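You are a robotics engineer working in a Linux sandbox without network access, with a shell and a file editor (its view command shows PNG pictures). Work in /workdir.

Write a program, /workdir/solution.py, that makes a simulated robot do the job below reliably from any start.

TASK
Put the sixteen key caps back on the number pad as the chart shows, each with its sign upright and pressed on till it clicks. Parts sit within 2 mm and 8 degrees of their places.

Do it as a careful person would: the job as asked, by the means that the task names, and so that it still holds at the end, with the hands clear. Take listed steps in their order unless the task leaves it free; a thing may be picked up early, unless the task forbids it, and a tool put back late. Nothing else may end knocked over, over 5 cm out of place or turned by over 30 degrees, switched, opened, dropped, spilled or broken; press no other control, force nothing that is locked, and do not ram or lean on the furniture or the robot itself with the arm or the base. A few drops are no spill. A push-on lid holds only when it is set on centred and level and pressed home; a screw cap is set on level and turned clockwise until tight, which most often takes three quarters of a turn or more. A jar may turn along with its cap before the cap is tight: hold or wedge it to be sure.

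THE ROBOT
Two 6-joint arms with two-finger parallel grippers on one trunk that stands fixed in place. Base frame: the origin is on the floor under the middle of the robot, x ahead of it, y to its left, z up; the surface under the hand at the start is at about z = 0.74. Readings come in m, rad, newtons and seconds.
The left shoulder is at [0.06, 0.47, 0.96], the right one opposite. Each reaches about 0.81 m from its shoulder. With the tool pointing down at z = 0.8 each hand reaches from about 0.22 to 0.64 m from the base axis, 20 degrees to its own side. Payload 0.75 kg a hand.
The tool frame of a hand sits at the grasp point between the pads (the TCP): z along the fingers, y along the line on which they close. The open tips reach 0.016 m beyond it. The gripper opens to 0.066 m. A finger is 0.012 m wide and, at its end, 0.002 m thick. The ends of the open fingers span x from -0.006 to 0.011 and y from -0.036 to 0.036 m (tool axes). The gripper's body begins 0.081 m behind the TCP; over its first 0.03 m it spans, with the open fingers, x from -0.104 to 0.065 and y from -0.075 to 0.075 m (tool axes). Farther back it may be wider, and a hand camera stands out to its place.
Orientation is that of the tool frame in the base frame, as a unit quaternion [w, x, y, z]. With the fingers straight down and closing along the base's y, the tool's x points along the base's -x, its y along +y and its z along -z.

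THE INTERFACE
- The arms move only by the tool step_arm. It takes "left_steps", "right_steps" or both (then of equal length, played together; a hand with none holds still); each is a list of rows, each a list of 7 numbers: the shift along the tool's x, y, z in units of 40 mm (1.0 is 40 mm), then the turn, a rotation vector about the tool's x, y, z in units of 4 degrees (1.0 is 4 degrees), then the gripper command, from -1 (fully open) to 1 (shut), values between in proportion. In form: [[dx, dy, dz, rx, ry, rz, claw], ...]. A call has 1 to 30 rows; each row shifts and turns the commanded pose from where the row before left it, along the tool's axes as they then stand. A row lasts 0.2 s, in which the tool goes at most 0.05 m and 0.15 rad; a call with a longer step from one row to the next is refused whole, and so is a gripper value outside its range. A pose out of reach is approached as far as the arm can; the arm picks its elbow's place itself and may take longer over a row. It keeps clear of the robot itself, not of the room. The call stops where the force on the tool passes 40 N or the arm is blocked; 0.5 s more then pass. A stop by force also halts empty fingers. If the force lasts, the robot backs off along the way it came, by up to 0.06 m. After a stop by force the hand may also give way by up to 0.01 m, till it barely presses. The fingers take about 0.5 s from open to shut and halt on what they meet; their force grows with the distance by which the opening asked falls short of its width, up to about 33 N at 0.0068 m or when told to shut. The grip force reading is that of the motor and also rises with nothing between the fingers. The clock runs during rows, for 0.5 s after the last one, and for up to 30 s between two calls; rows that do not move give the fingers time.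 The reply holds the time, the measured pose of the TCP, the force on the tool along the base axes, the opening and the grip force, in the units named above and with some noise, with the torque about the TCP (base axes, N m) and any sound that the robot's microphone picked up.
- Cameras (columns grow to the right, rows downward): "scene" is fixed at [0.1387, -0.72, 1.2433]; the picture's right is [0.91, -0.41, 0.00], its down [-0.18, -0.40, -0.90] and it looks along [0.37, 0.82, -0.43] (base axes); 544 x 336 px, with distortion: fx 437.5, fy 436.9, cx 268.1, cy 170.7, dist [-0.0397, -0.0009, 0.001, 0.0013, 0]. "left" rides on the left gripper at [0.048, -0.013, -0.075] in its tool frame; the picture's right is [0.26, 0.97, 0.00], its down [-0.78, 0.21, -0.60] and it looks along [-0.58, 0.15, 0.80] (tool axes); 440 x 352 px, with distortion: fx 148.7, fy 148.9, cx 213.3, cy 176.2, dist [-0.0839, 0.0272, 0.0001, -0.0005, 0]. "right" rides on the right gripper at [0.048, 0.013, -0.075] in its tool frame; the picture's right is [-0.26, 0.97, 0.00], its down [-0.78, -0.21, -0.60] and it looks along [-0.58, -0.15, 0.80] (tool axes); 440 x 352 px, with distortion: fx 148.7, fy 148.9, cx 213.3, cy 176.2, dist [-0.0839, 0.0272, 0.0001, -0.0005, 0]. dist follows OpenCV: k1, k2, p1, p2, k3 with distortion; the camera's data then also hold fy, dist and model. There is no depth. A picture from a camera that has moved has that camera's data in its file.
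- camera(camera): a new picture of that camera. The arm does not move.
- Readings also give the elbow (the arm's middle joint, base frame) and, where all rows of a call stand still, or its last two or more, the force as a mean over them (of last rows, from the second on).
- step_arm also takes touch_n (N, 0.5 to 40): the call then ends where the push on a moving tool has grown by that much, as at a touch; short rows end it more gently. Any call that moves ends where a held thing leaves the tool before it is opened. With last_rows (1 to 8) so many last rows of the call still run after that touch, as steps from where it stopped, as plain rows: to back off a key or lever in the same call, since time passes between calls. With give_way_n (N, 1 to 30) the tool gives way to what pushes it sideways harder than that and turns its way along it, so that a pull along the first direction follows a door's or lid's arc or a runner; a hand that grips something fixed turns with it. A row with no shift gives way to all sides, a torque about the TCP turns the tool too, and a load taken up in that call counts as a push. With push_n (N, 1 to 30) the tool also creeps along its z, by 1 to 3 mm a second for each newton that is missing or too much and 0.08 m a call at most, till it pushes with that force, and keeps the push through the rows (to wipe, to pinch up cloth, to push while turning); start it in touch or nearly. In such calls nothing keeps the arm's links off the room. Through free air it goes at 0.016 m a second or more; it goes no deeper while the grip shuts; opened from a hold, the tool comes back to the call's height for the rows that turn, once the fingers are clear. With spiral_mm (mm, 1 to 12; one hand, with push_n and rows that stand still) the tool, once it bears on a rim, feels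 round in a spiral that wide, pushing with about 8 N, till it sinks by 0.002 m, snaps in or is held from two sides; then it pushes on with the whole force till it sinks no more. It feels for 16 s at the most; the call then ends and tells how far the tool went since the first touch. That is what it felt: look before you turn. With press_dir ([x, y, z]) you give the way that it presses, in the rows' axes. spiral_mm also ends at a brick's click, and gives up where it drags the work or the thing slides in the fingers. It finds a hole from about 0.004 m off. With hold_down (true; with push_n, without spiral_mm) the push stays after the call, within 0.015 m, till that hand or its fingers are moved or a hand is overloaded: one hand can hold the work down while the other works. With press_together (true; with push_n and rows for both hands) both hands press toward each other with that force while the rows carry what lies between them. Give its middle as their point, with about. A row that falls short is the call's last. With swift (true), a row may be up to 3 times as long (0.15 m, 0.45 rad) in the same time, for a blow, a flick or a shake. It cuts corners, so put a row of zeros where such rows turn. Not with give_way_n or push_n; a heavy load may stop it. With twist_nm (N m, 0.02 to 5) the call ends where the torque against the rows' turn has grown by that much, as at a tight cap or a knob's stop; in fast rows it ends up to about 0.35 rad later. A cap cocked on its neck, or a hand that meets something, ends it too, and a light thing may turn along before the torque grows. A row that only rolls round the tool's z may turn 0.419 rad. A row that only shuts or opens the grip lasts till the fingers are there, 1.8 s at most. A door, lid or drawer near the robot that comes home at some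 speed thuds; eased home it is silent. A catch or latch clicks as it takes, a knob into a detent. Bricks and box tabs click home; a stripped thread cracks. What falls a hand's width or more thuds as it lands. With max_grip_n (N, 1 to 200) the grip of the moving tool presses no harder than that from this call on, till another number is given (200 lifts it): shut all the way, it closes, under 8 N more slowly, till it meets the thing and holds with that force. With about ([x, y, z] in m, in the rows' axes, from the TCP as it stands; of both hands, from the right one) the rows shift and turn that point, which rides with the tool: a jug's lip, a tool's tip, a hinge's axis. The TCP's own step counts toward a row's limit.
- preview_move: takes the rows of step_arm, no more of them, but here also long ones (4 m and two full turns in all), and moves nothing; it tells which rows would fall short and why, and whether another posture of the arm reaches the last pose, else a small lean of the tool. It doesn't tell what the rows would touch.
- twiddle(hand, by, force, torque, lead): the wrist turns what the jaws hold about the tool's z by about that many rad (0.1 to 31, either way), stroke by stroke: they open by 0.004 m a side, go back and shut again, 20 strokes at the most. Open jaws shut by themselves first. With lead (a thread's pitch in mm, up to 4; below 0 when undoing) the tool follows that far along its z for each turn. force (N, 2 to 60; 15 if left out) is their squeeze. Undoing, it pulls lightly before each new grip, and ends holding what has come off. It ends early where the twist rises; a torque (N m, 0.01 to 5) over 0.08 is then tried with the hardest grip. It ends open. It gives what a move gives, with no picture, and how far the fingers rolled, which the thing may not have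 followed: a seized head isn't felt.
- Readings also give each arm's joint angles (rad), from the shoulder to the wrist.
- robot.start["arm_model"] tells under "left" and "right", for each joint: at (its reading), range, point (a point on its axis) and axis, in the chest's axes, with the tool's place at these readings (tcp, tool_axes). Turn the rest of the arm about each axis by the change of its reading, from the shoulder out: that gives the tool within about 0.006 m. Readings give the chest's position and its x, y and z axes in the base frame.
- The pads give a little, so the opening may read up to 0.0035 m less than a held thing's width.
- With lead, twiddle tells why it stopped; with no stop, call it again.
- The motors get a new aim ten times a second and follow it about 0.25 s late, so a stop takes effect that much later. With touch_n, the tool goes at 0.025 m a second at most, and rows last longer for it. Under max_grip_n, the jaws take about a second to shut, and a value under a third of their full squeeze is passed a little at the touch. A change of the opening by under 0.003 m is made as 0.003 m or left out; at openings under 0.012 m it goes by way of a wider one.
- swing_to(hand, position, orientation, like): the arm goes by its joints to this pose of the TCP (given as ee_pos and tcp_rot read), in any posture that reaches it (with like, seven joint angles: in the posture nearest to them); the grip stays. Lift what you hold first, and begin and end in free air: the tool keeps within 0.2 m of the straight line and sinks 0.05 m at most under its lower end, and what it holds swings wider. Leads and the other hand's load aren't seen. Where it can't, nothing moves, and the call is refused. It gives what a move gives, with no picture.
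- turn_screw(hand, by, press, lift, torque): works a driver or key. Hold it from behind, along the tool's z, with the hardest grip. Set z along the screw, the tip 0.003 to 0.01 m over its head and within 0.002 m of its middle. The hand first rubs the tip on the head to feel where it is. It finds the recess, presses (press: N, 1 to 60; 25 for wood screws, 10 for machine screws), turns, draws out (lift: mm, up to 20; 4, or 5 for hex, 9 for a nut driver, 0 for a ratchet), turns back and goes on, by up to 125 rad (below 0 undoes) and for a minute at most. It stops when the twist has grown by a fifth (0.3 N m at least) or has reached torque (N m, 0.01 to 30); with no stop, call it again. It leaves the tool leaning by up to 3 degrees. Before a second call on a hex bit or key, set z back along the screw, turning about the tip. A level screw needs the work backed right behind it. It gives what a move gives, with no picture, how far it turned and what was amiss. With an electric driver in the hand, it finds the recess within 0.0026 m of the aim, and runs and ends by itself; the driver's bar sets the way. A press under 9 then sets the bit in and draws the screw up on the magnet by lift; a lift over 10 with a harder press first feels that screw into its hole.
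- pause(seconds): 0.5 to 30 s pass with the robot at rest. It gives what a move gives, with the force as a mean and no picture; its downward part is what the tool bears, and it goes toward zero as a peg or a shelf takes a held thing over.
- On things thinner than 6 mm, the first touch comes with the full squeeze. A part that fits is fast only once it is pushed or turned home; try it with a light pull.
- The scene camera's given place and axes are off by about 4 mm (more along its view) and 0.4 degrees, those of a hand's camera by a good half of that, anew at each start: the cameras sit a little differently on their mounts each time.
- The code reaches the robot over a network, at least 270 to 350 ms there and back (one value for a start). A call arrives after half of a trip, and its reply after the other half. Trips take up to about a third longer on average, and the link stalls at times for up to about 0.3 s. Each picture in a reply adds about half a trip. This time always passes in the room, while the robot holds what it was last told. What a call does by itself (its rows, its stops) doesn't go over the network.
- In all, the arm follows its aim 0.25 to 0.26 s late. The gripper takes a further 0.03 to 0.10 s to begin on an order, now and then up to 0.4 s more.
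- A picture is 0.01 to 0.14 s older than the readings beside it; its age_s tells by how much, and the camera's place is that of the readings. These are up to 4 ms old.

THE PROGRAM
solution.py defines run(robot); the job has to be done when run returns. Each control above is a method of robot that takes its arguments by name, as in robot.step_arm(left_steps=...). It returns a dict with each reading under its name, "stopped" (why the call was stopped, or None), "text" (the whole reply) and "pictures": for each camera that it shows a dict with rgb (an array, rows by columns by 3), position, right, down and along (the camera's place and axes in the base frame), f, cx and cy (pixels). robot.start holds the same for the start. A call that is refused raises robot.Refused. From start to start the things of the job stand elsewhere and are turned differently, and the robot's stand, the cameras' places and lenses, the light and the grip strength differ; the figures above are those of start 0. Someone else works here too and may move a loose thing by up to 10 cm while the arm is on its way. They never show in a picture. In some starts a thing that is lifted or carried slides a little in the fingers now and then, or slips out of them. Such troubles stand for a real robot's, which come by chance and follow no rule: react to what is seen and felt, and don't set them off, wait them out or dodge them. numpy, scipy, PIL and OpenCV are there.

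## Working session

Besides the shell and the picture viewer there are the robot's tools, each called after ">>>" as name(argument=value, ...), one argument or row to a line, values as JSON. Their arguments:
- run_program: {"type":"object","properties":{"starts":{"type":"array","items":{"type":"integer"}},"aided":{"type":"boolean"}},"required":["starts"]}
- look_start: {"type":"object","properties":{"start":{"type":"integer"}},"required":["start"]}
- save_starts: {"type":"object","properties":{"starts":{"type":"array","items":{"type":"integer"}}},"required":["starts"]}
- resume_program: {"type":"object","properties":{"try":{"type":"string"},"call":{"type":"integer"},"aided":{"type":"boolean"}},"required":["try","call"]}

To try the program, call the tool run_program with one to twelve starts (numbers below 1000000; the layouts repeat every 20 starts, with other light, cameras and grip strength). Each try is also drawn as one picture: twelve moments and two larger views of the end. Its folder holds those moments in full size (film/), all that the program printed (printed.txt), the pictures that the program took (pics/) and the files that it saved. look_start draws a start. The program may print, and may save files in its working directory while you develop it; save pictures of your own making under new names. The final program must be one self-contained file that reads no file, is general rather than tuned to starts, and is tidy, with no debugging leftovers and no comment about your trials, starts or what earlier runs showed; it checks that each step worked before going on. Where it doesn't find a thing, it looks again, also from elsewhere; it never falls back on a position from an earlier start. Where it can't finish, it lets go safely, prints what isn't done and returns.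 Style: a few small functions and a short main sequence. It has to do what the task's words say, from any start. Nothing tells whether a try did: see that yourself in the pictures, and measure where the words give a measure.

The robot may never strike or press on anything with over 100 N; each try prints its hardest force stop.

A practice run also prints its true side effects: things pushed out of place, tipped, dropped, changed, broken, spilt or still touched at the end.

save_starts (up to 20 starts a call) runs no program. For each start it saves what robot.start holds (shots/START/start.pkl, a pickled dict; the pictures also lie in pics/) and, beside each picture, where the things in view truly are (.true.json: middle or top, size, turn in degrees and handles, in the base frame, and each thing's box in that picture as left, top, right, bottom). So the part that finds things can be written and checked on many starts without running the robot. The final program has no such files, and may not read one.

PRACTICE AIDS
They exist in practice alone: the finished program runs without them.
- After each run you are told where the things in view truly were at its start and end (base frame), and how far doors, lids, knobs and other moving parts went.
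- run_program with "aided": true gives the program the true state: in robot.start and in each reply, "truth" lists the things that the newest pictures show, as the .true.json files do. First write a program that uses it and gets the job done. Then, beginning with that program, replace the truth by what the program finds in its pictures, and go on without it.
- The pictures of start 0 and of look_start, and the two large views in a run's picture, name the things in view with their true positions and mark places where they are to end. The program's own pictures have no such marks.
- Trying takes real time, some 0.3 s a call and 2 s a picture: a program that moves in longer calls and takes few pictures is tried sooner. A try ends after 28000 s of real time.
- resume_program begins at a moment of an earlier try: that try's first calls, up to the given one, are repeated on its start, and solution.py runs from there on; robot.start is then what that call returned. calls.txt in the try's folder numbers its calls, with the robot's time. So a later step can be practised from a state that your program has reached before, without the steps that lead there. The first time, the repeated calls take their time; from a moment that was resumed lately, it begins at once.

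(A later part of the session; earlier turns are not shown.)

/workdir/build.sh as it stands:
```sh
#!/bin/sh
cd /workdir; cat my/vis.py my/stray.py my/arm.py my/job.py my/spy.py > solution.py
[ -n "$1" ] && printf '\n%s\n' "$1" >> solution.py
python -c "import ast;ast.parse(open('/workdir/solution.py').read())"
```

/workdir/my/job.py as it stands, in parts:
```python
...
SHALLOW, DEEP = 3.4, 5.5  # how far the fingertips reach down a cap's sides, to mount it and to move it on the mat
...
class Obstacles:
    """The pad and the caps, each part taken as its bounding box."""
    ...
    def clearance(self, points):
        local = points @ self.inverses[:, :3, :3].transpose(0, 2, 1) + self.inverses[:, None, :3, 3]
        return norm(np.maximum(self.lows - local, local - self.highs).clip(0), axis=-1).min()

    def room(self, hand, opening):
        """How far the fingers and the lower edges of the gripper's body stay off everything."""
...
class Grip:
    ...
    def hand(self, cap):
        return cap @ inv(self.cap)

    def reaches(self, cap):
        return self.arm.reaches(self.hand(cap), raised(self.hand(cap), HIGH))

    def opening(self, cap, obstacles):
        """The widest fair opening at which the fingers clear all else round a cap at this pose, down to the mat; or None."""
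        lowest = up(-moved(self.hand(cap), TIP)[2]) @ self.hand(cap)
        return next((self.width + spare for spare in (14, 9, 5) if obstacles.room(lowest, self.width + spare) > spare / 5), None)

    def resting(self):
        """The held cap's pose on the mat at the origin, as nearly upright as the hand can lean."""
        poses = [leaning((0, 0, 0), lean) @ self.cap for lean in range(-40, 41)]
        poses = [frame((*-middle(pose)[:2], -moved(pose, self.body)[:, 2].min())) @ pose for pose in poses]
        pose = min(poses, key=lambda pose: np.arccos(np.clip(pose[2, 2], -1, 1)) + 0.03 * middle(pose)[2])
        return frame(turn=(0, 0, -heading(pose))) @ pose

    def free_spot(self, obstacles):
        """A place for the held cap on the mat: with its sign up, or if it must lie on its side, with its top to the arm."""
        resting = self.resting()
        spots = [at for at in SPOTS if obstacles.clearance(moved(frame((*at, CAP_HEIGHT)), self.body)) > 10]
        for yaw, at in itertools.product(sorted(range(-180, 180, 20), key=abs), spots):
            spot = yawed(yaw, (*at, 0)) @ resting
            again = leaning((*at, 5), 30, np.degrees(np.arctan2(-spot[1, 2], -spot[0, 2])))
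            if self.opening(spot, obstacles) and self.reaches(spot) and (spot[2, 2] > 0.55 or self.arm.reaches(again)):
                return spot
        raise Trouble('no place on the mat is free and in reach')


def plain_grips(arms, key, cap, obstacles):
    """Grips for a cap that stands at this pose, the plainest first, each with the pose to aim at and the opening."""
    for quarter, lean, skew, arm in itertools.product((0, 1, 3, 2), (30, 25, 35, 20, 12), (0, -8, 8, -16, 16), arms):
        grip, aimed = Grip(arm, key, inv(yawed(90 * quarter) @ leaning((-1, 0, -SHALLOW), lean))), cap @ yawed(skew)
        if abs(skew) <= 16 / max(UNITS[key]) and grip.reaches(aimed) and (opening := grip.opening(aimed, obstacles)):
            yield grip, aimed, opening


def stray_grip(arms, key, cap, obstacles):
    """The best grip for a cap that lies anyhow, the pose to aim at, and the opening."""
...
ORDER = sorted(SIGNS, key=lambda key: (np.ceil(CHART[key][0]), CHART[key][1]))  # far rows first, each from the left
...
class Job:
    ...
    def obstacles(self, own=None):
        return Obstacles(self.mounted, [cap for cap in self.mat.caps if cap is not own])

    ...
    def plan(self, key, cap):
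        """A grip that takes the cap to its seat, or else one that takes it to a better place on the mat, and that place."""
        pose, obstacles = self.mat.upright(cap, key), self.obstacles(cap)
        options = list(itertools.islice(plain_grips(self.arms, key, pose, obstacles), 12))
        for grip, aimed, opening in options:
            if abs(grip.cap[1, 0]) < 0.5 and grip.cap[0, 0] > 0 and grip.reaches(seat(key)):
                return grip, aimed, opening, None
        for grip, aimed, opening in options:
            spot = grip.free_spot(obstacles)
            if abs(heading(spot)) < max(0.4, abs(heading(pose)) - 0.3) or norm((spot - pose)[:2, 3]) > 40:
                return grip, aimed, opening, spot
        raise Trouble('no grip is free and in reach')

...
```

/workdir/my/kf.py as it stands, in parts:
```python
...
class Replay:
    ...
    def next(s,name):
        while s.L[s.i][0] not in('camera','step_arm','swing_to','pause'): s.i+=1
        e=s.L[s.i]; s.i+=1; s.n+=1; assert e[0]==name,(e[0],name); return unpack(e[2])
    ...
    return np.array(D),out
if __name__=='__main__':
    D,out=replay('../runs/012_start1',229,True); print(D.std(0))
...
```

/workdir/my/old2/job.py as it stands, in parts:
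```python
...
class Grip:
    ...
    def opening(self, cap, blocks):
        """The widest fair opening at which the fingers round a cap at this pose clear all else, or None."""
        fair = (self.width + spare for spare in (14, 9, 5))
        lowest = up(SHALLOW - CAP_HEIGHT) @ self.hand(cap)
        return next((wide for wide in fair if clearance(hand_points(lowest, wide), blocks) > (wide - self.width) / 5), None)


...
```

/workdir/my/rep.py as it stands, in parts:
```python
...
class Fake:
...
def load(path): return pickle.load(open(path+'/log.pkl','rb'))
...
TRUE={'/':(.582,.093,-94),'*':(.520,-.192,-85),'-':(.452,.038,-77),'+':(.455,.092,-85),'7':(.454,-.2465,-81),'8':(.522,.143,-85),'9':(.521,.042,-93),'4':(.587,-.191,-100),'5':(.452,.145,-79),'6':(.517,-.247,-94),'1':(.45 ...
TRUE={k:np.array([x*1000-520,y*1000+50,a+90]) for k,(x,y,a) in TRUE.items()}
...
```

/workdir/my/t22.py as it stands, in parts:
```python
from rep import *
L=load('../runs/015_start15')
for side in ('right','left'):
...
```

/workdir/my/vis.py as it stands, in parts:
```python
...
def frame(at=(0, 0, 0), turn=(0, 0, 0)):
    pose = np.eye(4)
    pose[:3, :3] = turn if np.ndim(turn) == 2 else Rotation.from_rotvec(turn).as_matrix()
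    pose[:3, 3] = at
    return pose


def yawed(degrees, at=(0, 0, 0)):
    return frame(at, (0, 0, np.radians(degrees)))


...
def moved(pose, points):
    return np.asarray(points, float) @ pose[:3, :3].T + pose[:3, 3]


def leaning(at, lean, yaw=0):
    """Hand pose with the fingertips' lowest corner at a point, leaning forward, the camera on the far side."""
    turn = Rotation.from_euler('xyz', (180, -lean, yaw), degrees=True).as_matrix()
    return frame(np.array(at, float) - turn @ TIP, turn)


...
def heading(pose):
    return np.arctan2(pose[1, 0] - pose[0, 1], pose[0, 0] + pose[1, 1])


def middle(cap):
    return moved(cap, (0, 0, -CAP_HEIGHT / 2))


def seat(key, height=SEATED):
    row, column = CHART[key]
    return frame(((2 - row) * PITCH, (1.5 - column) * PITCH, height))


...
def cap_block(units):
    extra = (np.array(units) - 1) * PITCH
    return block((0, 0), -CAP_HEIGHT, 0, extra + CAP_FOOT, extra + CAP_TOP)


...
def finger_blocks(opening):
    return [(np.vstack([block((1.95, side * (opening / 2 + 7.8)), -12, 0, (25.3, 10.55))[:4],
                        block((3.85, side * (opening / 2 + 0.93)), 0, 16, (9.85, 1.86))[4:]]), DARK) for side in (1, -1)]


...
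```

```bash
cd /workdir/my && cat > t24.py <<'E'
from rep import *
L=load('../runs/015_start15')
job=Job(Fake(L[0][2]))
for arm in job.arms: arm.pad=frame((520,-50,748))
def fill(skip):
    job.mat.caps=[]
    for k,(x,y,a) in TRUE.items():
        if k in skip: continue
        c=Cap(yawed(a,(x,y,10)),UNITS[k]); c.scores[list(SIGNS).index(k),0]=1; job.mat.caps.append(c)
def tilt(p): return round(np.degrees(np.arccos(np.clip(p[2,2],-1,1))))
if __name__=='__main__':
  for key,at in (('8',(-85,25)),('+',(-85,-50)),('8',(2,193)),('0',(90,-30)),('Del',(64,93))):
    for yaw in (0,40,90,135,180,-135,-90,-40):
        fill([key]); pose=yawed(yaw,(*at,10)); t0=time.time(); out=[]
        try:
          for i in range(5):
            c=Cap(pose,UNITS[key]); c.scores[list(SIGNS).index(key),0]=1; job.mat.caps.append(c)
            g,aimed,op,spot=job.plan(key,c); job.mat.caps.remove(c)
            h=g.hand(aimed); out.append('%s%d/%d'%(g.arm.side[0],round(np.degrees(np.arctan2(h[0,1],-h[1,1]))),round(np.degrees(np.arcsin(norm(h[:2,2]))))))
            if spot is None: out.append('mount'); break
            out.append('->%d,%d,%d'%(*np.round(spot[:2,3]),round(np.degrees(heading(spot))))); pose=spot
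        except Trouble as e: out.append(str(e))
        print(key,at,yaw,*out,'%.1fs'%(time.time()-t0))
E
python t24.py
```

```text
8 (-85, 25) 0 r0/30 mount 0.1s
8 (-85, 25) 40 r40/30 mount 0.8s
8 (-85, 25) 90 r90/30 mount 0.7s
8 (-85, 25) 135 r135/30 mount 1.1s
8 (-85, 25) 180 l-90/30 ->-35,90,-60 l-60/30 ->-85,25,0 r0/30 mount 6.2s
8 (-85, 25) -135 l-119/30 ->-85,25,0 r0/30 mount 2.0s
8 (-85, 25) -90 l-90/30 ->-85,25,0 r0/30 mount 1.2s
8 (-85, 25) -40 r-32/30 mount 0.5s
+ (-85, -50) 0 r0/30 mount 0.6s
+ (-85, -50) 40 r32/30 mount 1.2s
+ (-85, -50) 90 r90/30 mount 0.6s
+ (-85, -50) 135 r135/30 mount 0.6s
+ (-85, -50) 180 r172/25 mount 1.4s
+ (-85, -50) -135 r-135/12 mount 1.2s
+ (-85, -50) -90 r-82/25 mount 0.8s
+ (-85, -50) -40 r-40/30 mount 0.2s
8 (2, 193) 0 l0/30 ->-85,25,0 r0/30 mount 0.9s
8 (2, 193) 40 l40/30 ->-85,25,0 r0/30 mount 0.8s
8 (2, 193) 90 l90/12 ->-85,50,0 r0/30 mount 3.7s
8 (2, 193) 135 l-127/30 ->-35,90,-60 l-60/30 ->-85,25,0 r0/30 mount 5.4s
8 (2, 193) 180 l-90/30 ->-35,90,-60 l-60/30 ->-85,25,0 r0/30 mount 5.0s
8 (2, 193) -135 l-127/30 ->-85,25,0 r0/30 mount 1.7s
8 (2, 193) -90 l-90/30 ->-85,25,0 r0/30 mount 0.9s
8 (2, 193) -40 l-40/30 ->-85,25,0 r0/30 mount 0.9s
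0 (90, -30) 0 r8/30 mount 2.9s
0 (90, -30) 40 r48/30 mount 3.6s
0 (90, -30) 90 r8/30 ->-85,-50,20 r20/30 mount 4.9s
0 (90, -30) 135 r45/30 ->-85,-50,20 r20/30 mount 4.9s
0 (90, -30) 180 r8/30 ->-85,-50,-20 r-20/30 mount 4.0s
0 (90, -30) -135 r45/30 ->-85,-50,-20 r-20/30 mount 4.2s
0 (90, -30) -90 r8/30 ->-85,25,0 r0/30 mount 4.0s
0 (90, -30) -40 r50/30 ->-85,25,0 r0/30 mount 3.6s
Del (64, 93) 0 l-8/30 ->-85,25,0 r0/30 mount 5.4s
Del (64, 93) 40 l-50/30 ->-85,25,0 r0/30 mount 6.1s
Del (64, 93) 90 l-8/30 ->-85,25,0 r0/30 mount 5.9s
Del (64, 93) 135 l-45/30 ->-85,50,60 r60/30 mount 9.8s
Del (64, 93) 180 l-74/35 ->-85,25,-80 l-80/30 ->-85,25,0 r0/30 mount 11.0s
Del (64, 93) -135 l-45/30 ->-35,90,-60 l-60/30 ->-85,25,0 r0/30 mount 10.5s
Del (64, 93) -90 l-74/35 ->-85,25,0 r0/30 mount 4.8s
Del (64, 93) -40 l-48/30 ->-85,25,0 r0/30 mount 5.1s
```

```bash
cd /workdir/my && python - <<'E'
s=open('job.py').read()
def rep(a,b):
    global s
    assert s.count(a)==1,(s.count(a),a)
    s=s.replace(a,b)
rep("def plain_grips(arms, key, cap, obstacles):","def plain_grips(arms, key, cap, obstacles, quarters, leans):")
rep("itertools.product((0, 1, 3, 2), (30, 25, 35, 20, 12), (0, -8, 8, -16, 16), arms)","itertools.product(quarters, leans, (0, -8, 8, -16, 16), arms)")
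rep('''        options = list(itertools.islice(plain_grips(self.arms, key, pose, obstacles), 12))
        for grip, aimed, opening in options:
            if abs(grip.cap[1, 0]) < 0.5 and grip.cap[0, 0] > 0 and grip.reaches(seat(key)):
                return grip, aimed, opening, None
        for grip, aimed, opening in options:
''','''        for grip, aimed, opening in plain_grips(self.arms, key, pose, obstacles, [0], (30, 25, 35)):
            if abs(heading(pose)) < 1 and grip.reaches(seat(key)):
                return grip, aimed, opening, None
        for grip, aimed, opening in plain_grips(self.arms, key, pose, obstacles, (0, 1, 3, 2), (30, 25, 35, 20, 12)):
''')
open('job.py','w').write(s)
E
cat > t25.py <<'E'
from t24 import *
def settle(p,units):
    t=tilt(p); m=middle(p); body=cap_block(units)
    u=p[:3,2]; ax=np.cross((0,0,1),u); ax/=norm(ax)+1e-9
    to=0 if t<60 else 99.9 if t<130 else 180
    R=frame(turn=ax*np.radians(to-t))@frame(turn=p[:3,:3])
    if to==99.9:
        k=np.argmin(abs(R[2,:2])); a=R[:3,k]; h=np.cross((0,0,1),R[:3,2]); h/=norm(h); h*=np.sign(h@a)
        R=frame(turn=R[:3,2]*np.arctan2(np.cross(a,h)@R[:3,2],a@h))@R
    return frame((*(m-middle(R))[:2],-moved(R,body)[:,2].min()))@R
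rng=np.random.default_rng(int(sys.argv[1]))
for n in range(14):
    i=rng.integers(16); key=ORDER[i]; job.mounted={'Num',*ORDER[:i]}; fill(ORDER[:i+1])
    at=(rng.uniform(-90,70),rng.uniform(-130,130))
    if n%2: at=(rng.uniform(-45,45),rng.uniform(-38,38))
    R=frame(turn=Rotation.random(random_state=rng).as_matrix()); R=frame((*at,0))@R
    if (abs(np.array(at))<CASE/2+8).all():
        ob=Obstacles(job.mounted,[]); z=60
        pts=np.vstack([np.linspace(a,b,9) for a in cap_block(UNITS[key]) for b in cap_block(UNITS[key])])
        while ob.clearance(moved(up(z)@R,pts))>0.05 and z>5: z-=0.5
        pose=up(z)@R
    else:
        pose=settle(R,UNITS[key])
        if job.obstacles().clearance(moved(pose,cap_block(UNITS[key])))<1: continue
    t0=time.time(); out=['%s %s tilt %d:'%(key,np.round(middle(pose)),tilt(pose))]
    try:
        for r in range(5):
            g,aimed,op=stray_grip(job.arms,key,pose,job.obstacles()); spot=g.free_spot(job.obstacles())
            e=Rotation.from_matrix((g.hand(aimed) @ frame(turn=(np.pi, 0, 0)))[:3, :3]).as_euler('ZXY', degrees=True)
            out.append('%s yaw%d roll%d lean%d w%d op%d room%.1f -> %s tilt %d |'%(g.arm.side[0],e[0],e[1],-e[2],g.width,op,job.obstacles().room(g.hand(aimed),op),np.round(middle(spot)[:2]),tilt(spot)))
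            pose=settle(spot,UNITS[key])
            if tilt(pose)<5: break
    except Trouble as e: out.append(str(e))
    print(*out,'%.0fs'%(time.time()-t0),flush=True)
E
(timeout 500 python t25.py 1 > o1.txt &  timeout 500 python t25.py 2 > o2.txt; wait); cat o1.txt o2.txt
```

```text
6 [-45.  16.  27.] tilt 122: no place on the mat is free and in reach 10s
* [-69. -22.   5.] tilt 180: no place on the mat is free and in reach 8s
5 [46. 19. 40.] tilt 113: no place on the mat is free and in reach 8s
* [ 8. 27. 28.] tilt 72: no place on the mat is free and in reach 11s
1 [ 33. -96.   8.] tilt 100: no place on the mat is free and in reach 11s
6 [-33.  26.  33.] tilt 71: no place on the mat is free and in reach 10s
Del [10. 56.  5.] tilt 180: no place on the mat is free and in reach 11s
/ [-28.   3.  25.] tilt 95: no place on the mat is free and in reach 7s
1 [-36.  21.  34.] tilt 89: no place on the mat is free and in reach 8s
2 [ -27. -125.    5.] tilt 0: r yaw82 roll0 lean35 w18 op32 room6.1 -> [ -85. -170.] tilt 0 | 6s
- [12. -1. 28.] tilt 64: no place on the mat is free and in reach 8s
0 [-39.  81.   5.] tilt 180: no place on the mat is free and in reach 9s
8 [13.  1. 27.] tilt 53: no place on the mat is free and in reach 8s
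1 [-15.  27.  38.] tilt 98: no place on the mat is free and in reach 10s
Enter [49. 44. 46.] tilt 133: no place on the mat is free and in reach 10s
7 [-3. 26. 32.] tilt 116: no place on the mat is free and in reach 10s
1 [ -2. -72.   8.] tilt 100: no place on the mat is free and in reach 10s
9 [-9. 33. 31.] tilt 142: no place on the mat is free and in reach 8s
- [15.  3. 33.] tilt 119: no place on the mat is free and in reach 6s
6 [-39. -15.  35.] tilt 77: no place on the mat is free and in reach 9s
9 [ -38. -120.    5.] tilt 180: no place on the mat is free and in reach 7s
5 [ -3. -19.  27.] tilt 116: no place on the mat is free and in reach 9s
```

```bash
cd /workdir/my && python - <<'E'
s=open('job.py').read()
def rep(a,b):
    global s
    assert s.count(a)==1,(s.count(a),a)
    s=s.replace(a,b)
rep('''        """The widest fair opening at which the fingers clear all else round a cap at this pose, down to the mat; or None."""
        lowest = up(-moved(self.hand(cap), TIP)[2]) @ self.hand(cap)
        return next((self.width + spare for spare in (14, 9, 5) if obstacles.room(lowest, self.width + spare) > spare / 5), None)
''','''        """The widest fair opening at which the fingers round a cap at this pose clear all else, or None."""
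        return next((self.width + spare for spare in (14, 9, 5) if obstacles.room(self.hand(cap), self.width + spare) > spare / 5), None)
''')
rep('''        poses = [leaning((0, 0, 0), lean) @ self.cap for lean in range(-40, 41)]
        poses = [frame((*-middle(pose)[:2], -moved(pose, self.body)[:, 2].min())) @ pose for pose in poses]
        pose = min(poses, key=lambda pose: np.arccos(np.clip(pose[2, 2], -1, 1)) + 0.03 * middle(pose)[2])
        return frame(turn=(0, 0, -heading(pose))) @ pose
''','''        corners = np.vstack([self.body, moved(inv(self.cap), finger_blocks(self.width)[0][0])])
        poses = [hand @ self.cap for hand in LEANS]
        pose = min(poses, key=lambda pose: np.arccos(np.clip(pose[2, 2], -1, 1)) + 0.015 * np.ptp(self.body @ pose[2, :3]))
        return frame(turn=(0, 0, -heading(pose))) @ frame((*-middle(pose)[:2], -moved(pose, corners)[:, 2].min())) @ pose
''')
rep("SPOTS = ","LEANS = [leaning((0, 0, 0), lean) for lean in range(-40, 37, 2)]\nSPOTS = ")
rep("(opening := grip.opening(aimed, obstacles))","(opening := grip.opening(up(SHALLOW - CAP_HEIGHT) @ aimed, obstacles))")
open('job.py','w').write(s)
E
(timeout 500 python t25.py 1 > o1.txt &  timeout 500 python t25.py 2 > o2.txt; wait); cat o1.txt o2.txt
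```

```text
6 [-45.  16.  27.] tilt 122: l yaw-115 roll14 lean34 w18 op32 room9.6 -> [-85.  25.] tilt 48 | 5s
* [-69. -22.   5.] tilt 180: r yaw-53 roll0 lean24 w18 op23 room2.5 -> [ -35. -130.] tilt 115 | r yaw-90 roll0 lean24 w18 op27 room3.5 -> [-85.  25.] tilt 35 | 10s
5 [46. 19. 40.] tilt 113: r yaw31 roll27 lean34 w18 op32 room4.9 -> [-85.  25.] tilt 39 | 5s
* [ 8. 27. 28.] tilt 72: no place on the mat is free and in reach 18s
1 [ 33. -96.   8.] tilt 100: r yaw-42 roll0 lean34 w18 op32 room2.6 -> [ -85. -170.] tilt 25 | 8s
6 [-33.  26.  33.] tilt 71: r yaw-19 roll14 lean35 w18 op32 room6.4 -> [-85.  25.] tilt 1 | 6s
Del [10. 56.  5.] tilt 180: l yaw-110 roll14 lean24 w18 op32 room2.5 -> [-85. 130.] tilt 115 | l yaw-130 roll0 lean35 w18 op32 room9.0 -> [-85. 130.] tilt 25 | 18s
/ [-28.   3.  25.] tilt 95: r yaw51 roll0 lean35 w18 op32 room2.3 -> [-85.  25.] tilt 20 | 6s
1 [-36.  21.  34.] tilt 89: l yaw-45 roll-28 lean35 w18 op32 room2.8 -> [-85. 130.] tilt 14 | 7s
2 [ -27. -125.    5.] tilt 0: r yaw82 roll0 lean35 w18 op32 room6.1 -> [ -85. -130.] tilt 1 | 6s
- [12. -1. 28.] tilt 64: r yaw128 roll-28 lean35 w18 op27 room2.5 -> [ -35. -130.] tilt 0 | 5s
0 [-39.  81.   5.] tilt 180: r yaw17 roll0 lean35 w18 op32 room6.1 -> [ -85. -130.] tilt 105 | r yaw89 roll0 lean35 w18 op32 room18.4 -> [ -85. -130.] tilt 25 | 10s
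8 [13.  1. 27.] tilt 53: r yaw66 roll-15 lean35 w18 op27 room2.5 -> [ -35. -170.] tilt 50 | 5s
1 [-15.  27.  38.] tilt 98: l yaw-79 roll0 lean35 w18 op32 room5.9 -> [-85.  25.] tilt 23 | 5s
Enter [49. 44. 46.] tilt 133: l yaw-42 roll-28 lean35 w10 op24 room19.2 -> [-85. 130.] tilt 90 | l yaw-62 roll0 lean34 w37 op51 room9.0 -> [-85. 130.] tilt 25 | 21s
7 [-3. 26. 32.] tilt 116: l yaw-61 roll0 lean35 w18 op32 room8.0 -> [-85.  25.] tilt 41 | 6s
1 [ -2. -72.   8.] tilt 100: r yaw22 roll0 lean35 w18 op32 room2.5 -> [ -85. -130.] tilt 25 | 5s
9 [-9. 33. 31.] tilt 142: no place on the mat is free and in reach 14s
- [15.  3. 33.] tilt 119: r yaw14 roll-28 lean35 w18 op32 room4.8 -> [-85.  25.] tilt 49 | 5s
6 [-39. -15.  35.] tilt 77: r yaw5 roll-14 lean35 w18 op32 room8.7 -> [-85. -25.] tilt 2 | 8s
9 [ -38. -120.    5.] tilt 180: r yaw-69 roll0 lean34 w17 op31 room2.3 -> [ -35. -170.] tilt 105 | r yaw90 roll0 lean34 w17 op31 room7.0 -> [ -35. -170.] tilt 25 | 11s
5 [ -3. -19.  27.] tilt 116: r yaw33 roll-15 lean35 w10 op24 room2.6 -> [-85. -50.] tilt 90 | r yaw160 roll0 lean24 w18 op32 room9.0 -> [-85.  25.] tilt 35 | 12s
```

```bash
cd /workdir/my && python - <<'E'
s=open('job.py').read()
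def rep(a,b):
    global s
    assert s.count(a)==1,(s.count(a),a)
    s=s.replace(a,b)
rep("LEANS = [leaning((0, 0, 0), lean) for lean in range(-40, 37, 2)]\n","LEANS = {lean: leaning((0, 0, 0), lean) for lean in range(-40, 37)}\n")
rep("def resting(self):","def resting(self, least_lean=-40):")
rep("[hand @ self.cap for hand in LEANS]","[hand @ self.cap for lean, hand in LEANS.items() if lean >= least_lean]")
rep('''        resting = self.resting()
        spots =''','''        spots =''')
rep('''        for yaw, at in itertools.product(sorted(range(-180, 180, 20), key=abs), spots):
''','''        for resting, yaw, at in itertools.product(map(self.resting, (-40, -25, 0, 25)), sorted(range(-180, 180, 20), key=abs), spots):
''')
open('job.py','w').write(s)
E
cd .. && ./build.sh "DROP=1.0; KEYS=['/','*','7','8']"
```

```text
(no output)
```

>>> run_program(
  starts=[1,2],
  aided=true,
)

```text
start 1: the program ran to its end; ended at 678 s after 331 calls; force stops 0; side effects: none; picture: runs/025_start1/film.png
truly, at the start (base frame, m): key cap middle [0.582, 0.093, 0.753], turned -94.0 degrees; key cap middle [0.52, -0.192, 0.753], turned -85.0 degrees; key cap middle [0.452, 0.038, 0.753], turned -77.0 degrees; key cap middle [0.455, 0.092, 0.753], turned -85.0 degrees; key cap middle [0.454, -0.247, 0.753], turned -81.0 degrees; key cap middle [0.522, 0.143, 0.753], turned -85.0 degrees; key cap middle [0.521, 0.042, 0.753], turned -93.0 degrees; key cap middle [0.587, -0.191, 0.753], turned -100.0 degrees; key cap middle [0.452, 0.145, 0.753], turned -79.0 degrees; key cap middle [0.517, -0.247, 0.753], turned -94.0 degrees; key cap middle [0.457, -0.194, 0.753], turned -86.0 degrees; key cap middle [0.523, -0.142, 0.753], turned -79.0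 degrees; key cap middle [0.453, -0.141, 0.753], turned -80.0 degrees; key cap middle [0.518, 0.096, 0.753], turned -90.0 degrees; key cap middle [0.584, 0.043, 0.753], turned -91.0 degrees; key cap middle [0.586, -0.142, 0.753], turned -96.0 degrees
truly, at the end (base frame, m): key cap middle [0.558, -0.04, 0.773], turned -92.0 degrees; key cap middle [0.558, -0.059, 0.773], turned -90.0 degrees; key cap middle [0.453, 0.039, 0.753], turned -77.0 degrees; key cap middle [0.456, 0.092, 0.753], turned -85.0 degrees; key cap middle [0.539, -0.021, 0.773], turned -90.0 degrees; key cap middle [0.539, -0.04, 0.773], turned -90.0 degrees; key cap middle [0.521, 0.043, 0.753], turned -93.0 degrees; key cap middle [0.587, -0.19, 0.753], turned -100.0 degrees; key cap middle [0.453, 0.146, 0.753], turned -79.0 degrees; key cap middle [0.518, -0.246, 0.753], turned -94.0 degrees; key cap middle [0.457, -0.193, 0.753], turned -86.0 degrees; key cap middle [0.523, -0.141, 0.753], turned -79.0 degrees; key cap middle [0.463, -0.112, 0.753], turned -75.0 degrees; key cap middle [0.518, 0.097, 0.753], turned -90.0 degrees; key cap middle [0.584, 0.044, 0.753], turned -91.0 degrees; key cap middle [0.587, -0.141, 0.753], turned -96.0 degrees
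Key /: dropped on purpose
Key *: the fingers do not hold the cap
Key *: dropped on purpose
Key 7: dropped on purpose
Key 7: the fingers do not hold the cap
Key 8: dropped on purpose
Key 8: the fingers do not hold the cap
Not done: - 9 4 5 6 + 1 2 3 0 Del Enter
real 803 cpu 127

start 2: the program ran to its end; ended at 1844 s after 723 calls; force stops 0; side effects: none; picture: runs/025_start2/film.png
truly, at the start (base frame, m): key cap middle [0.582, 0.093, 0.753], turned -94.0 degrees; key cap middle [0.52, -0.192, 0.753], turned -85.0 degrees; key cap middle [0.452, 0.038, 0.753], turned -77.0 degrees; key cap middle [0.455, 0.092, 0.753], turned -85.0 degrees; key cap middle [0.454, -0.247, 0.753], turned -81.0 degrees; key cap middle [0.522, 0.143, 0.753], turned -85.0 degrees; key cap middle [0.521, 0.042, 0.753], turned -93.0 degrees; key cap middle [0.587, -0.191, 0.753], turned -100.0 degrees; key cap middle [0.452, 0.145, 0.753], turned -79.0 degrees; key cap middle [0.517, -0.247, 0.753], turned -94.0 degrees; key cap middle [0.457, -0.194, 0.753], turned -86.0 degrees; key cap middle [0.523, -0.142, 0.753], turned -79.0 degrees; key cap middle [0.453, -0.141, 0.753], turned -80.0 degrees; key cap middle [0.518, 0.096, 0.753], turned -90.0 degrees; key cap middle [0.584, 0.043, 0.753], turned -91.0 degrees; key cap middle [0.586, -0.142, 0.753], turned -96.0 degrees
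truly, at the end (base frame, m): key cap middle [0.434, -0.1, 0.753], turned 1.0 degrees; key cap middle [0.558, -0.06, 0.773], turned -90.0 degrees; key cap middle [0.453, 0.038, 0.753], turned -77.0 degrees; key cap middle [0.455, 0.092, 0.753], turned -85.0 degrees; key cap middle [0.539, -0.021, 0.773], turned -89.0 degrees; key cap middle [0.539, -0.041, 0.773], turned -89.0 degrees; key cap middle [0.521, 0.042, 0.753], turned -93.0 degrees; key cap middle [0.587, -0.191, 0.753], turned -100.0 degrees; key cap middle [0.453, 0.145, 0.753], turned -79.0 degrees; key cap middle [0.517, -0.247, 0.753], turned -94.0 degrees; key cap middle [0.457, -0.194, 0.753], turned -86.0 degrees; key cap middle [0.523, -0.142, 0.753], turned -79.0 degrees; key cap middle [0.453, -0.141, 0.753], turned -80.0 degrees; key cap middle [0.518, 0.096, 0.753], turned -90.0 degrees; key cap middle [0.584, 0.043, 0.753], turned -91.0 degrees; key cap middle [0.587, -0.142, 0.753], turned -96.0 degrees
Key /: dropped on purpose
Key /: the cap has shifted in the fingers
Key /: its cap is not found standing on the mat
Key /: the cap has shifted in the fingers
Key /: the cap has shifted in the fingers
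Key /: its cap is not found standing on the mat
Key *: dropped on purpose
Key 7: dropped on purpose
Key 8: dropped on purpose
Not done: / - 9 4 5 6 + 1 2 3 0 Del Enter
real 2011 cpu 343
```

```bash
cd /workdir/runs; cut -c1-260 025_start1/notes.txt | grep -v -e '\] fingers' -e '\] touch' | head -120
```

```text
[3] pad w=[522.16 -54.04 747.42  -1.11   0.44   0.36] fit=0.95
[6] pad w=[520.   -39.19 741.76  -2.     1.88   2.82] fit=0.94
[9] survey -100 -130 2 * 6 1 3 7 6
[11] survey -35 -140 2 * 6 1 3 7 Enter 4 8
[14] survey -100 130 2 * 6 1 3 7 Enter 4 8 9 0 + 5 - 14
[16] survey -35 140 2 * 6 1 3 7 Enter 4 8 9 0 + 5 - Del / 16
[18] cap / d=[-0.25 -0.29  0.    0.    0.   -1.85] at=[ 62.27 142.28  10.     0.     0.    -4.17] fit=0.88 score=[0.98 0.14 0.97 0.14] arm=left spot=[-85.  25.  10.  -0.  -0.   0.]
[23] shut opening=0.0 before=[ 1.1  -0.67  1.26] tip=[ 4.02 -2.41  7.53] width=18.0
[28] shut opening=15.8 before=[-1.05 -0.22 -1.37] tip=[ 0.32 -1.59  2.66] width=18.0
[31] shut opening=16.8 before=[-0.16 -0.38 -1.54] tip=[-0.54 -0.45 -3.06] width=18.0
[34] DROP / at=[-45.76  57.91  44.  ] speed=69.85
[34] TROUBLE / dropped on purpose
[47] examine / centre=[-62.53  39.35] at=[-27.33  68.47   4.85] tilt=174.09 rating=75.69
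[57] examine / centre=[-27.33  68.47] at=[-26.63  68.52   3.94] tilt=177.33 rating=80.71
[59] cap / d=[ 0.2  -0.15  0.    0.    0.   -0.28] at=[-26.92  68.68  10.     0.     0.    -4.09] fit=0.91 score=[0.16 0.97 0.16 0.98] arm=right spot=None
[69] shut opening=14.7 before=[-0.29  0.4  -0.16] tip=[-0.11  1.58  1.74] width=18.0
[71] shut opening=15.1 before=[-0.65  0.13 -0.68] tip=[-1.44  0.43 -0.72] width=18.0
[73] held d=[ 0.77 -0.03  0.   -0.    0.05 -0.73] fit=1.0 opening=15.1
[76] held d=[-0.01 -0.04 -0.   -0.01 -0.2  -0.53] fit=0.96 opening=14.5
[77] land / at=[-0.27  0.39 30.75] F=0.9
[79] pressed / at=[-0.55 -0.01 29.62] F=-2.2 clicked=True
[83] seated / d=[-0.18  0.05 -0.01  0.01 -0.01 -1.57] fit=0.94 score=[0.97 0.11 0.99 0.11]
[85] cap * d=[1.04 0.16 0.   0.   0.   0.69] at=[   0.99 -141.67   10.      0.      0.      5.6 ] fit=0.88 score=[0.97 0.68 0.24 0.66] arm=right spot=None
[91] shut opening=14.3 before=[-0.02  0.33  0.29] tip=[2.01 0.76 2.28] width=18.0
[94] shut opening=16.2 before=[-0.78 -0.99 -0.31] tip=[-3.34 -1.98 -2.56] width=18.0
[97] shut opening=0.0 before=[0.3  1.17 0.41] tip=[3.55 1.77 4.29] width=18.0
[97] TROUBLE * the fingers do not hold the cap
[108] examine * centre=[   0.95 -140.17] at=[   1.62 -141.99    3.76] tilt=173.58 rating=82.43
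[110] cap * d=[ 0.08 -0.26  0.    0.    0.    0.18] at=[   1.57 -141.99   10.      0.      0.      5.49] fit=0.93 score=[0.24 0.63 0.97 0.69] arm=right spot=None
[117] shut opening=14.7 before=[-0.29 -0.14 -0.15] tip=[-0.03  1.02  1.08] width=18.0
[119] held d=[ 0.23 -0.08 -0.01 -0.03 -0.44  0.11] fit=1.0 opening=14.7
[121] DROP * at=[ 14.57 -91.14  44.  ] speed=60.94
[121] TROUBLE * dropped on purpose
[133] examine * centre=[ 22.42 -69.17] at=[  11.   -109.78    4.74] tilt=3.6 rating=56.16
[141] examine * centre=[  11.   -109.78] at=[  11.23 -110.03    4.08] tilt=179.39 rating=76.39
[144] cap * d=[0.08 0.02 0.   0.   0.   0.69] at=[  10.81 -109.98   10.      0.      0.      2.46] fit=1.0 score=[0.67 0.96 0.69 0.27] arm=right spot=[-85.  25.  10.   0.  -0.  -0.]
[146] shut opening=16.0 before=[-0.51  0.78 -0.33] tip=[ 1.34  1.31 -0.04] width=18.0
[148] down at=[ 2.98  0.12 -0.01  0.02 -0.54  0.1 ] F=3.7 opening=16.0
[155] cap * d=[ 0.25  0.12  0.    0.    0.   -0.27] at=[-79.98  25.61  10.     0.     0.    -2.53] fit=0.93 score=[0.96 0.69 0.25 0.65] arm=right spot=None
[159] shut opening=14.9 before=[0.3  0.89 0.5 ] tip=[2.57 1.06 0.67] width=18.0
[161] held d=[ 1.46 -0.07 -0.   -0.02 -0.26  0.03] fit=0.96 opening=14.9
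[164] held d=[ 1.61  0.    0.01 -0.   -0.09  0.05] fit=0.68 opening=14.1
[165] land * at=[ 0.23 -0.1  33.09] F=2.7
[167] pressed * at=[ 1.77 -0.58 30.21] F=-1.8 clicked=True
[171] seated * d=[-0.11 -0.04  0.    0.01 -0.01  0.49] fit=0.97 score=[0.97 0.6  0.22 0.7 ]
[173] cap 7 d=[ 0.91  0.34  0.    0.    0.   -0.18] at=[ -65.16 -196.09   10.      0.      0.      8.56] fit=0.98 score=[ 0.96 -0.06  0.71 -0.07] arm=right spot=None
[178] shut opening=15.1 before=[-0.61 -0.04  0.11] tip=[-2.17 -0.89 -1.25] width=18.0
[182] shut opening=14.7 before=[0.15 0.24 0.38] tip=[-0.27 -0.48  0.09] width=18.0
[184] held d=[ 0.31 -0.07 -0.01 -0.03 -0.47  0.09] fit=1.0 opening=14.7
[186] DROP 7 at=[-19.2  -69.49  45.48] speed=74.15
[186] TROUBLE 7 dropped on purpose
[198] examine 7 centre=[ -6.44 -41.68] at=[-24.46 -88.56   4.22] tilt=171.52 rating=83.27
[206] examine 7 centre=[-24.46 -88.56] at=[-24.18 -88.89   3.52] tilt=173.61 rating=116.15
[208] forget at=[-66.31 -91.03] fit=0.0
[208] cap 7 d=[ 0.09 -0.03  0.    0.    0.   -0.1 ] at=[-24.   -88.85  10.     0.     0.     5.27] fit=0.98 score=[ 0.73 -0.05  0.96 -0.02] arm=right spot=None
[214] shut opening=14.5 before=[0.14 0.95 0.39] tip=[0.94 0.64 1.52] width=18.0
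[221] shut opening=15.8 before=[ 0.13 -0.42  0.67] tip=[-1.9  -1.68 -1.89] width=18.0
[224] shut opening=0.0 before=[0.24 0.45 0.13] tip=[2.51 1.96 4.25] width=18.0
[224] TROUBLE 7 the fingers do not hold the cap
[235] examine 7 centre=[-23.98 -86.95] at=[-23.11 -88.1    3.02] tilt=174.25 rating=114.93
[237] cap 7 d=[ 0.04 -0.1   0.    0.    0.    0.21] at=[-23.2  -87.92  10.     0.     0.     6.47] fit=1.0 score=[ 0.73 -0.05  0.94 -0.01] arm=right spot=None
[240] shut opening=14.7 before=[-0.64 -0.09  0.35] tip=[-1.66 -1.78  0.59] width=18.0
[242] held d=[ 0.03 -0.03  0.01 -0.01 -0.36  0.27] fit=1.0 opening=14.7
[245] held d=[-0.55 -0.02 -0.01 -0.01 -0.23  0.15] fit=0.93 opening=13.9
[246] land 7 at=[-0.63 -0.08 32.09] F=-0.1
[248] pressed 7 at=[ 0.6  -0.33 30.85] F=-0.9 clicked=True
[252] seated 7 d=[-0.08 -0.03  0.01  0.01 -0.01  0.01] fit=1.0 score=[ 0.97 -0.06  0.72 -0.06]
[255] cap 8 d=[0.44 0.2  0.   0.   0.   0.  ] at=[  2.75 193.68  10.     0.     0.     5.34] fit=0.98 score=[0.97 0.41 0.93 0.41] arm=left spot=[-85.  25.  10.  -0.  -0.   0.]
[257] shut opening=16.2 before=[-0.33 -2.48 -0.62] tip=[ 0.75 -2.87 -0.37] width=18.0
[260] DROP 8 at=[-70.25  53.31  44.  ] speed=14.13
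[260] TROUBLE 8 dropped on purpose
[273] examine 8 centre=[-72.01  47.72] at=[-66.49  58.41   5.85] tilt=168.8 rating=112.94
[276] cap 8 d=[-1.02 -0.53  0.    0.    0.   -2.7 ] at=[-66.32  60.14  10.     0.     0.     3.91] fit=0.84 score=[0.88 0.38 0.94 0.38] arm=right spot=[-85.  25.  10.   0.  -0.  -0.]
[278] shut opening=15.5 before=[0.83 0.44 0.02] tip=[ 1.75  0.39 -0.05] width=18.0
[280] down at=[ 0.38  3.2   0.7   0.11 -0.47  0.41] F=3.6 opening=15.1
[287] cap 8 d=[ 0.09  0.34  0.    0.    0.   -0.81] at=[-82.97  27.35  10.     0.     0.     0.97] fit=0.98 score=[0.96 0.4  0.92 0.4 ] arm=right spot=None
[292] shut opening=16.2 before=[-0.53  0.   -0.56] tip=[-2.62 -2.16 -3.57] width=18.0
[296] shut opening=15.8 before=[ 0.04 -1.1  -0.46] tip=[-0.86 -3.18 -1.79] width=18.0
[301] shut opening=0.0 before=[ 0.39  0.85 -0.02] tip=[2.14 3.79 4.37] width=18.0
[301] TROUBLE 8 the fingers do not hold the cap
[312] examine 8 centre=[-83.08  31.19] at=[-82.84  32.48   3.33] tilt=174.75 rating=117.16
[314] cap 8 d=[ 0.11 -0.05  0.    0.    0.    0.77] at=[-82.89  32.49  10.     0.     0.     3.35] fit=0.98 score=[0.91 0.39 0.95 0.39] arm=right spot=None
[318] shut opening=14.9 before=[0.4  0.57 0.67] tip=[-0.88  0.92 -0.68] width=18.0
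[320] held d=[ 0.32 -0.07 -0.01 -0.02 -0.24 -0.23] fit=0.96 opening=14.9
[323] held d=[-0.42 -0.05  0.   -0.02 -0.34 -0.04] fit=0.77 opening=14.5
[324] land 8 at=[ 0.23  0.6  32.18] F=2.1
[326] pressed 8 at=[-0.34 -0.48 29.74] F=-0.9 clicked=True
[330] seated 8 d=[-0.08 -0.28  0.01  0.02 -0.    0.74] fit=1.0 score=[0.93 0.34 0.87 0.34]
```

```bash
cd /workdir/my && cat > t26.py <<'E'
from rep import *
L=[e for e in load('../runs/'+sys.argv[1]) if e[0] in('camera','step_arm','swing_to','pause')]
side=sys.argv[4] if len(sys.argv)>4 else 'right'
prev=None
for i in range(int(sys.argv[2]),int(sys.argv[3])+1):
    n,a,r=L[i-1]
    if n=='camera': print(i,'camera'); continue
    q=np.array(r[side+'_joint angles'])[[0,1,3,4,5,6]]*1000; p=np.array(r[side+'_ee_pos'])*1000
    rows=np.array(a.get(side+'_steps',[[0]*7]))
    print(i,n,len(rows),'shift',np.round(rows[:,:3].sum(0)*40,1),'claw %.2f'%rows[-1,6],a.get('max_grip_n'),'t %.2f'%(r['time']-(prev[2] if prev else 0)),'dp',None if prev is None else np.round(p-prev[0],1),'dq',None if prev is None else np.round(q-prev[1]),'open',r[side+'_opening'],'F',r[side+'_contact_force'],r['stopped'] or '')
    prev=(p,q,r['time'])
E
python t26.py 025_start1 86 98; python t26.py 025_start1 288 302;  python t26.py 025_start1 19 32 left
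```

```text
86 step_arm 5 shift [-17.9  -2.4  55.5] claw 0.03 None t 170.30 dp None dq None open 0.0325 F [-4.8, -3.2, 5.6] 
87 step_arm 2 shift [ 19.2  -1.9 -21.2] claw 0.03 None t 1.30 dp [ 0.8 -0.3 11.6] dq [  0. -24.  -2.  33.  23. -35.] open 0.0325 F [0.2, 0.6, -3.9] 
88 swing_to 1 shift [0 0 0] claw 0.00 None t 1.20 dp [ 0.9  1.4 -2.9] dq [  0.   7.  -4.  -9. -10.   1.] open 0.0325 F [-2.7, -2.9, 1.4] 
89 swing_to 1 shift [0 0 0] claw 0.00 None t 1.10 dp [-1.8 -1.8 -3.1] dq [ 0.  3.  6. -2.  3. 11.] open 0.0325 F [0.4, 1.4, 1.9] 
90 swing_to 1 shift [0 0 0] claw 0.00 None t 1.10 dp [0.5 0.9 1.2] dq [ 0. -2. -2.  4. -3. -7.] open 0.0325 F [-0.9, -0.4, -2.8] 
91 step_arm 1 shift [0. 0. 0.] claw 1.00 8 t 2.20 dp [1.9 0.4 2. ] dq [-2.  0. -4. -9.  1.  9.] open 0.0143 F [0.3, 0.4, 1.0] 
92 step_arm 1 shift [-6.4  2.9  4.5] claw 0.03 None t 1.70 dp [1.2 0.5 1. ] dq [  0.  -1.   0. -14.  -5.  14.] open 0.0321 F [1.5, 1.8, -0.6] 
93 swing_to 1 shift [0 0 0] claw 0.00 None t 1.10 dp [-3.9 -2.1 -3.5] dq [ 3.  3.  4. 16. 14. -4.] open 0.0321 F [0.7, 0.8, 1.8] 
94 step_arm 1 shift [-0.  0.  0.] claw 1.00 8 t 2.20 dp [-2.5 -0.9 -2.2] dq [ 2.  0.  5. -4.  2.  7.] open 0.0162 F [-1.1, -2.5, 1.9] 
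95 step_arm 1 shift [ 7.   0.4 -4.5] claw 0.03 None t 1.90 dp [-0.3  0.1 -0.2] dq [0. 2. 0. 4. 2. 0.] open 0.0321 F [-1.0, -0.9, -0.3] 
96 swing_to 1 shift [0 0 0] claw 0.00 None t 1.10 dp [3.8 2.8 3.1] dq [  0.   0.  -7. -11. -11.  -9.] open 0.0321 F [0.1, -0.1, -3.3] 
97 step_arm 1 shift [-0.  0.  0.] claw 1.00 8 t 2.90 dp [3.2 0.5 3.7] dq [-5. -7. -2.  2. -7. -3.] open 0.0 F [0.6, 0.7, -3.1] 
98 step_arm 1 shift [-0.  0.  0.] claw 1.00 8 t 1.10 dp [0.1 0.1 0.3] dq [0. 0. 0. 0. 0. 0.] open 0.0 F [0.8, 1.0, -1.5] 
288 step_arm 5 shift [-19.    1.4  57.8] claw 0.03 None t 596.60 dp None dq None open 0.0315 F [-3.5, -6.6, 6.6] 
289 step_arm 2 shift [ 12.7  -1.8 -22.6] claw 0.03 None t 1.30 dp [-0.5 -1.3  6.1] dq [  0. -14.   0.  11.  17. -21.] open 0.0313 F [3.0, 4.6, -3.0] 
290 swing_to 1 shift [0 0 0] claw 0.00 None t 1.10 dp [0.8 2.8 2.5] dq [ 0.  0. -7.  1.  0.  0.] open 0.0313 F [-1.9, -4.1, 0.5] 
291 swing_to 1 shift [0 0 0] claw 0.00 None t 1.20 dp [-1.5 -0.7 -2.6] dq [ 2.  0.  9.  2. -7.  0.] open 0.0313 F [0.5, -0.3, 1.1] 
292 step_arm 1 shift [0. 0. 0.] claw 1.00 8 t 2.10 dp [-2.1 -2.1 -2.9] dq [ 0.  3.  1.  4.  6. -6.] open 0.0162 F [-0.8, -1.4, 2.0] 
293 step_arm 1 shift [ 6.2 -1.1 -4.8] claw 0.03 None t 1.60 dp [0.  0.1 0. ] dq [0. 0. 0. 0. 0. 2.] open 0.0321 F [1.5, 1.9, -0.7] 
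294 swing_to 1 shift [0 0 0] claw 0.00 None t 1.10 dp [2.6 2.9 2.6] dq [ -2.  -3.   0.  -9. -16.   5.] open 0.0321 F [0.9, 1.7, -2.3] 
295 swing_to 1 shift [0 0 0] claw 0.00 None t 1.20 dp [ 0.  -2.   0.4] dq [ 0. -2.  0.  2. 10.  0.] open 0.0321 F [2.1, 5.5, -2.8] 
296 step_arm 1 shift [ 0.  0. -0.] claw 1.00 8 t 2.30 dp [-0.9 -2.  -1.3] dq [ 0.  0.  7. -2.  2.  4.] open 0.0158 F [2.0, 2.5, 0.1] 
297 step_arm 1 shift [-3.9  1.9  6.3] claw 0.03 None t 1.60 dp [0.1 0.  0.3] dq [0. 0. 0. 0. 0. 3.] open 0.0317 F [-0.5, -0.6, -0.4] 
298 swing_to 1 shift [0 0 0] claw 0.00 None t 1.10 dp [1.8 3.5 2.2] dq [  0.  -2.  -5.  -5. -10.  -3.] open 0.0317 F [-0.3, -1.3, -2.3] 
299 swing_to 1 shift [0 0 0] claw 0.00 None t 1.10 dp [-1.5 -1.2 -2. ] dq [0. 0. 5. 5. 0. 2.] open 0.0317 F [-0.1, 0.3, 0.8] 
300 swing_to 1 shift [0 0 0] claw 0.00 None t 1.10 dp [0.8 1.5 1.2] dq [  0.   2.  -5.  -2.  -2. -13.] open 0.0317 F [-0.8, 0.2, -2.4] 
301 step_arm 1 shift [0. 0. 0.] claw 1.00 8 t 2.70 dp [1.7 2.7 4.3] dq [  0.  -7.   0.  -3. -11.   6.] open 0.0 F [1.3, 2.5, -1.9] 
302 step_arm 1 shift [0. 0. 0.] claw 1.00 8 t 1.00 dp [0.  0.1 0.2] dq [0. 0. 0. 0. 0. 0.] open 0.0 F [1.1, 2.5, -2.1] 
19 step_arm 5 shift [-8.4  0.7 39.5] claw 0.03 None t 43.30 dp None dq None open 0.0319 F [-1.7, 1.2, 1.1] 
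20 swing_to 1 shift [0 0 0] claw 0.00 None t 1.10 dp [-2.   3.6 -6.7] dq [-2.  9.  0. -1.  9.  0.] open 0.0319 F [0.4, -1.1, 1.0] 
21 swing_to 1 shift [0 0 0] claw 0.00 None t 1.10 dp [ 0.1  0.5 -0.1] dq [-1.  0.  1.  0.  0. -3.] open 0.0319 F [1.1, -0.8, -2.1] 
22 swing_to 1 shift [0 0 0] claw 0.00 None t 1.00 dp [ 2.5 -1.6  4.9] dq [ 0. -5. -5. -2. -4.  7.] open 0.0319 F [-0.9, 0.7, -2.2] 
23 step_arm 1 shift [-0.  0. -0.] claw 1.00 8 t 2.30 dp [ 2.8 -1.5  6.2] dq [ 0. -7. -2. -2. -5.  3.] open 0.0 F [2.9, -3.6, -2.8] 
24 step_arm 1 shift [-7.5 -0.2  5.5] claw 0.03 None t 1.10 dp [-0.2  0.1  0. ] dq [0. 0. 0. 2. 0. 0.] open 0.0319 F [-0.3, 0.0, -0.9] 
25 swing_to 1 shift [0 0 0] claw 0.00 None t 1.10 dp [-4.2  3.3 -9.3] dq [ 0.  9.  9.  0.  5. -5.] open 0.0319 F [0.7, -0.8, 0.9] 
26 swing_to 1 shift [0 0 0] claw 0.00 None t 1.10 dp [-0.5 -1.3 -0.5] dq [ 1.  0.  4. -5. -7.  5.] open 0.0319 F [4.4, -4.2, -2.6] 
27 swing_to 1 shift [0 0 0] claw 0.00 None t 1.10 dp [ 0.  -0.2  1. ] dq [ 0. -2.  0.  1.  2. -3.] open 0.0319 F [2.4, -3.2, -2.8] 
28 step_arm 1 shift [ 0. -0.  0.] claw 1.00 8 t 2.10 dp [ 1.4 -1.2  4. ] dq [ 0. -7.  0.  4. -4. -2.] open 0.0158 F [3.4, -3.5, -0.6] 
29 step_arm 1 shift [-7.5  1.3  5.4] claw 0.03 None t 1.10 dp [0.3 0.9 0.1] dq [ 0.  0.  0. -4.  4.  4.] open 0.0317 F [-0.6, -0.4, -0.7] 
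30 swing_to 1 shift [0 0 0] claw 0.00 None t 1.20 dp [-0.7  0.2 -4.3] dq [ 0.  7.  0.  0. -5.  1.] open 0.0317 F [-2.7, 1.6, 2.1] 
31 step_arm 1 shift [ 0. -0. -0.] claw 1.00 8 t 2.10 dp [-0.4 -0.1 -1.5] dq [ 0.  3. -2.  2.  0. -1.] open 0.0168 F [-2.4, 1.8, 2.4] 
32 step_arm 3 shift [ 33.2   7.5 -51.2] claw 1.00 None t 1.60 dp [-1.4  0.7 40. ] dq [  0. -73.   0.  40.  76. -51.] open 0.0168 F [0.3, 1.1, -2.6] 
```

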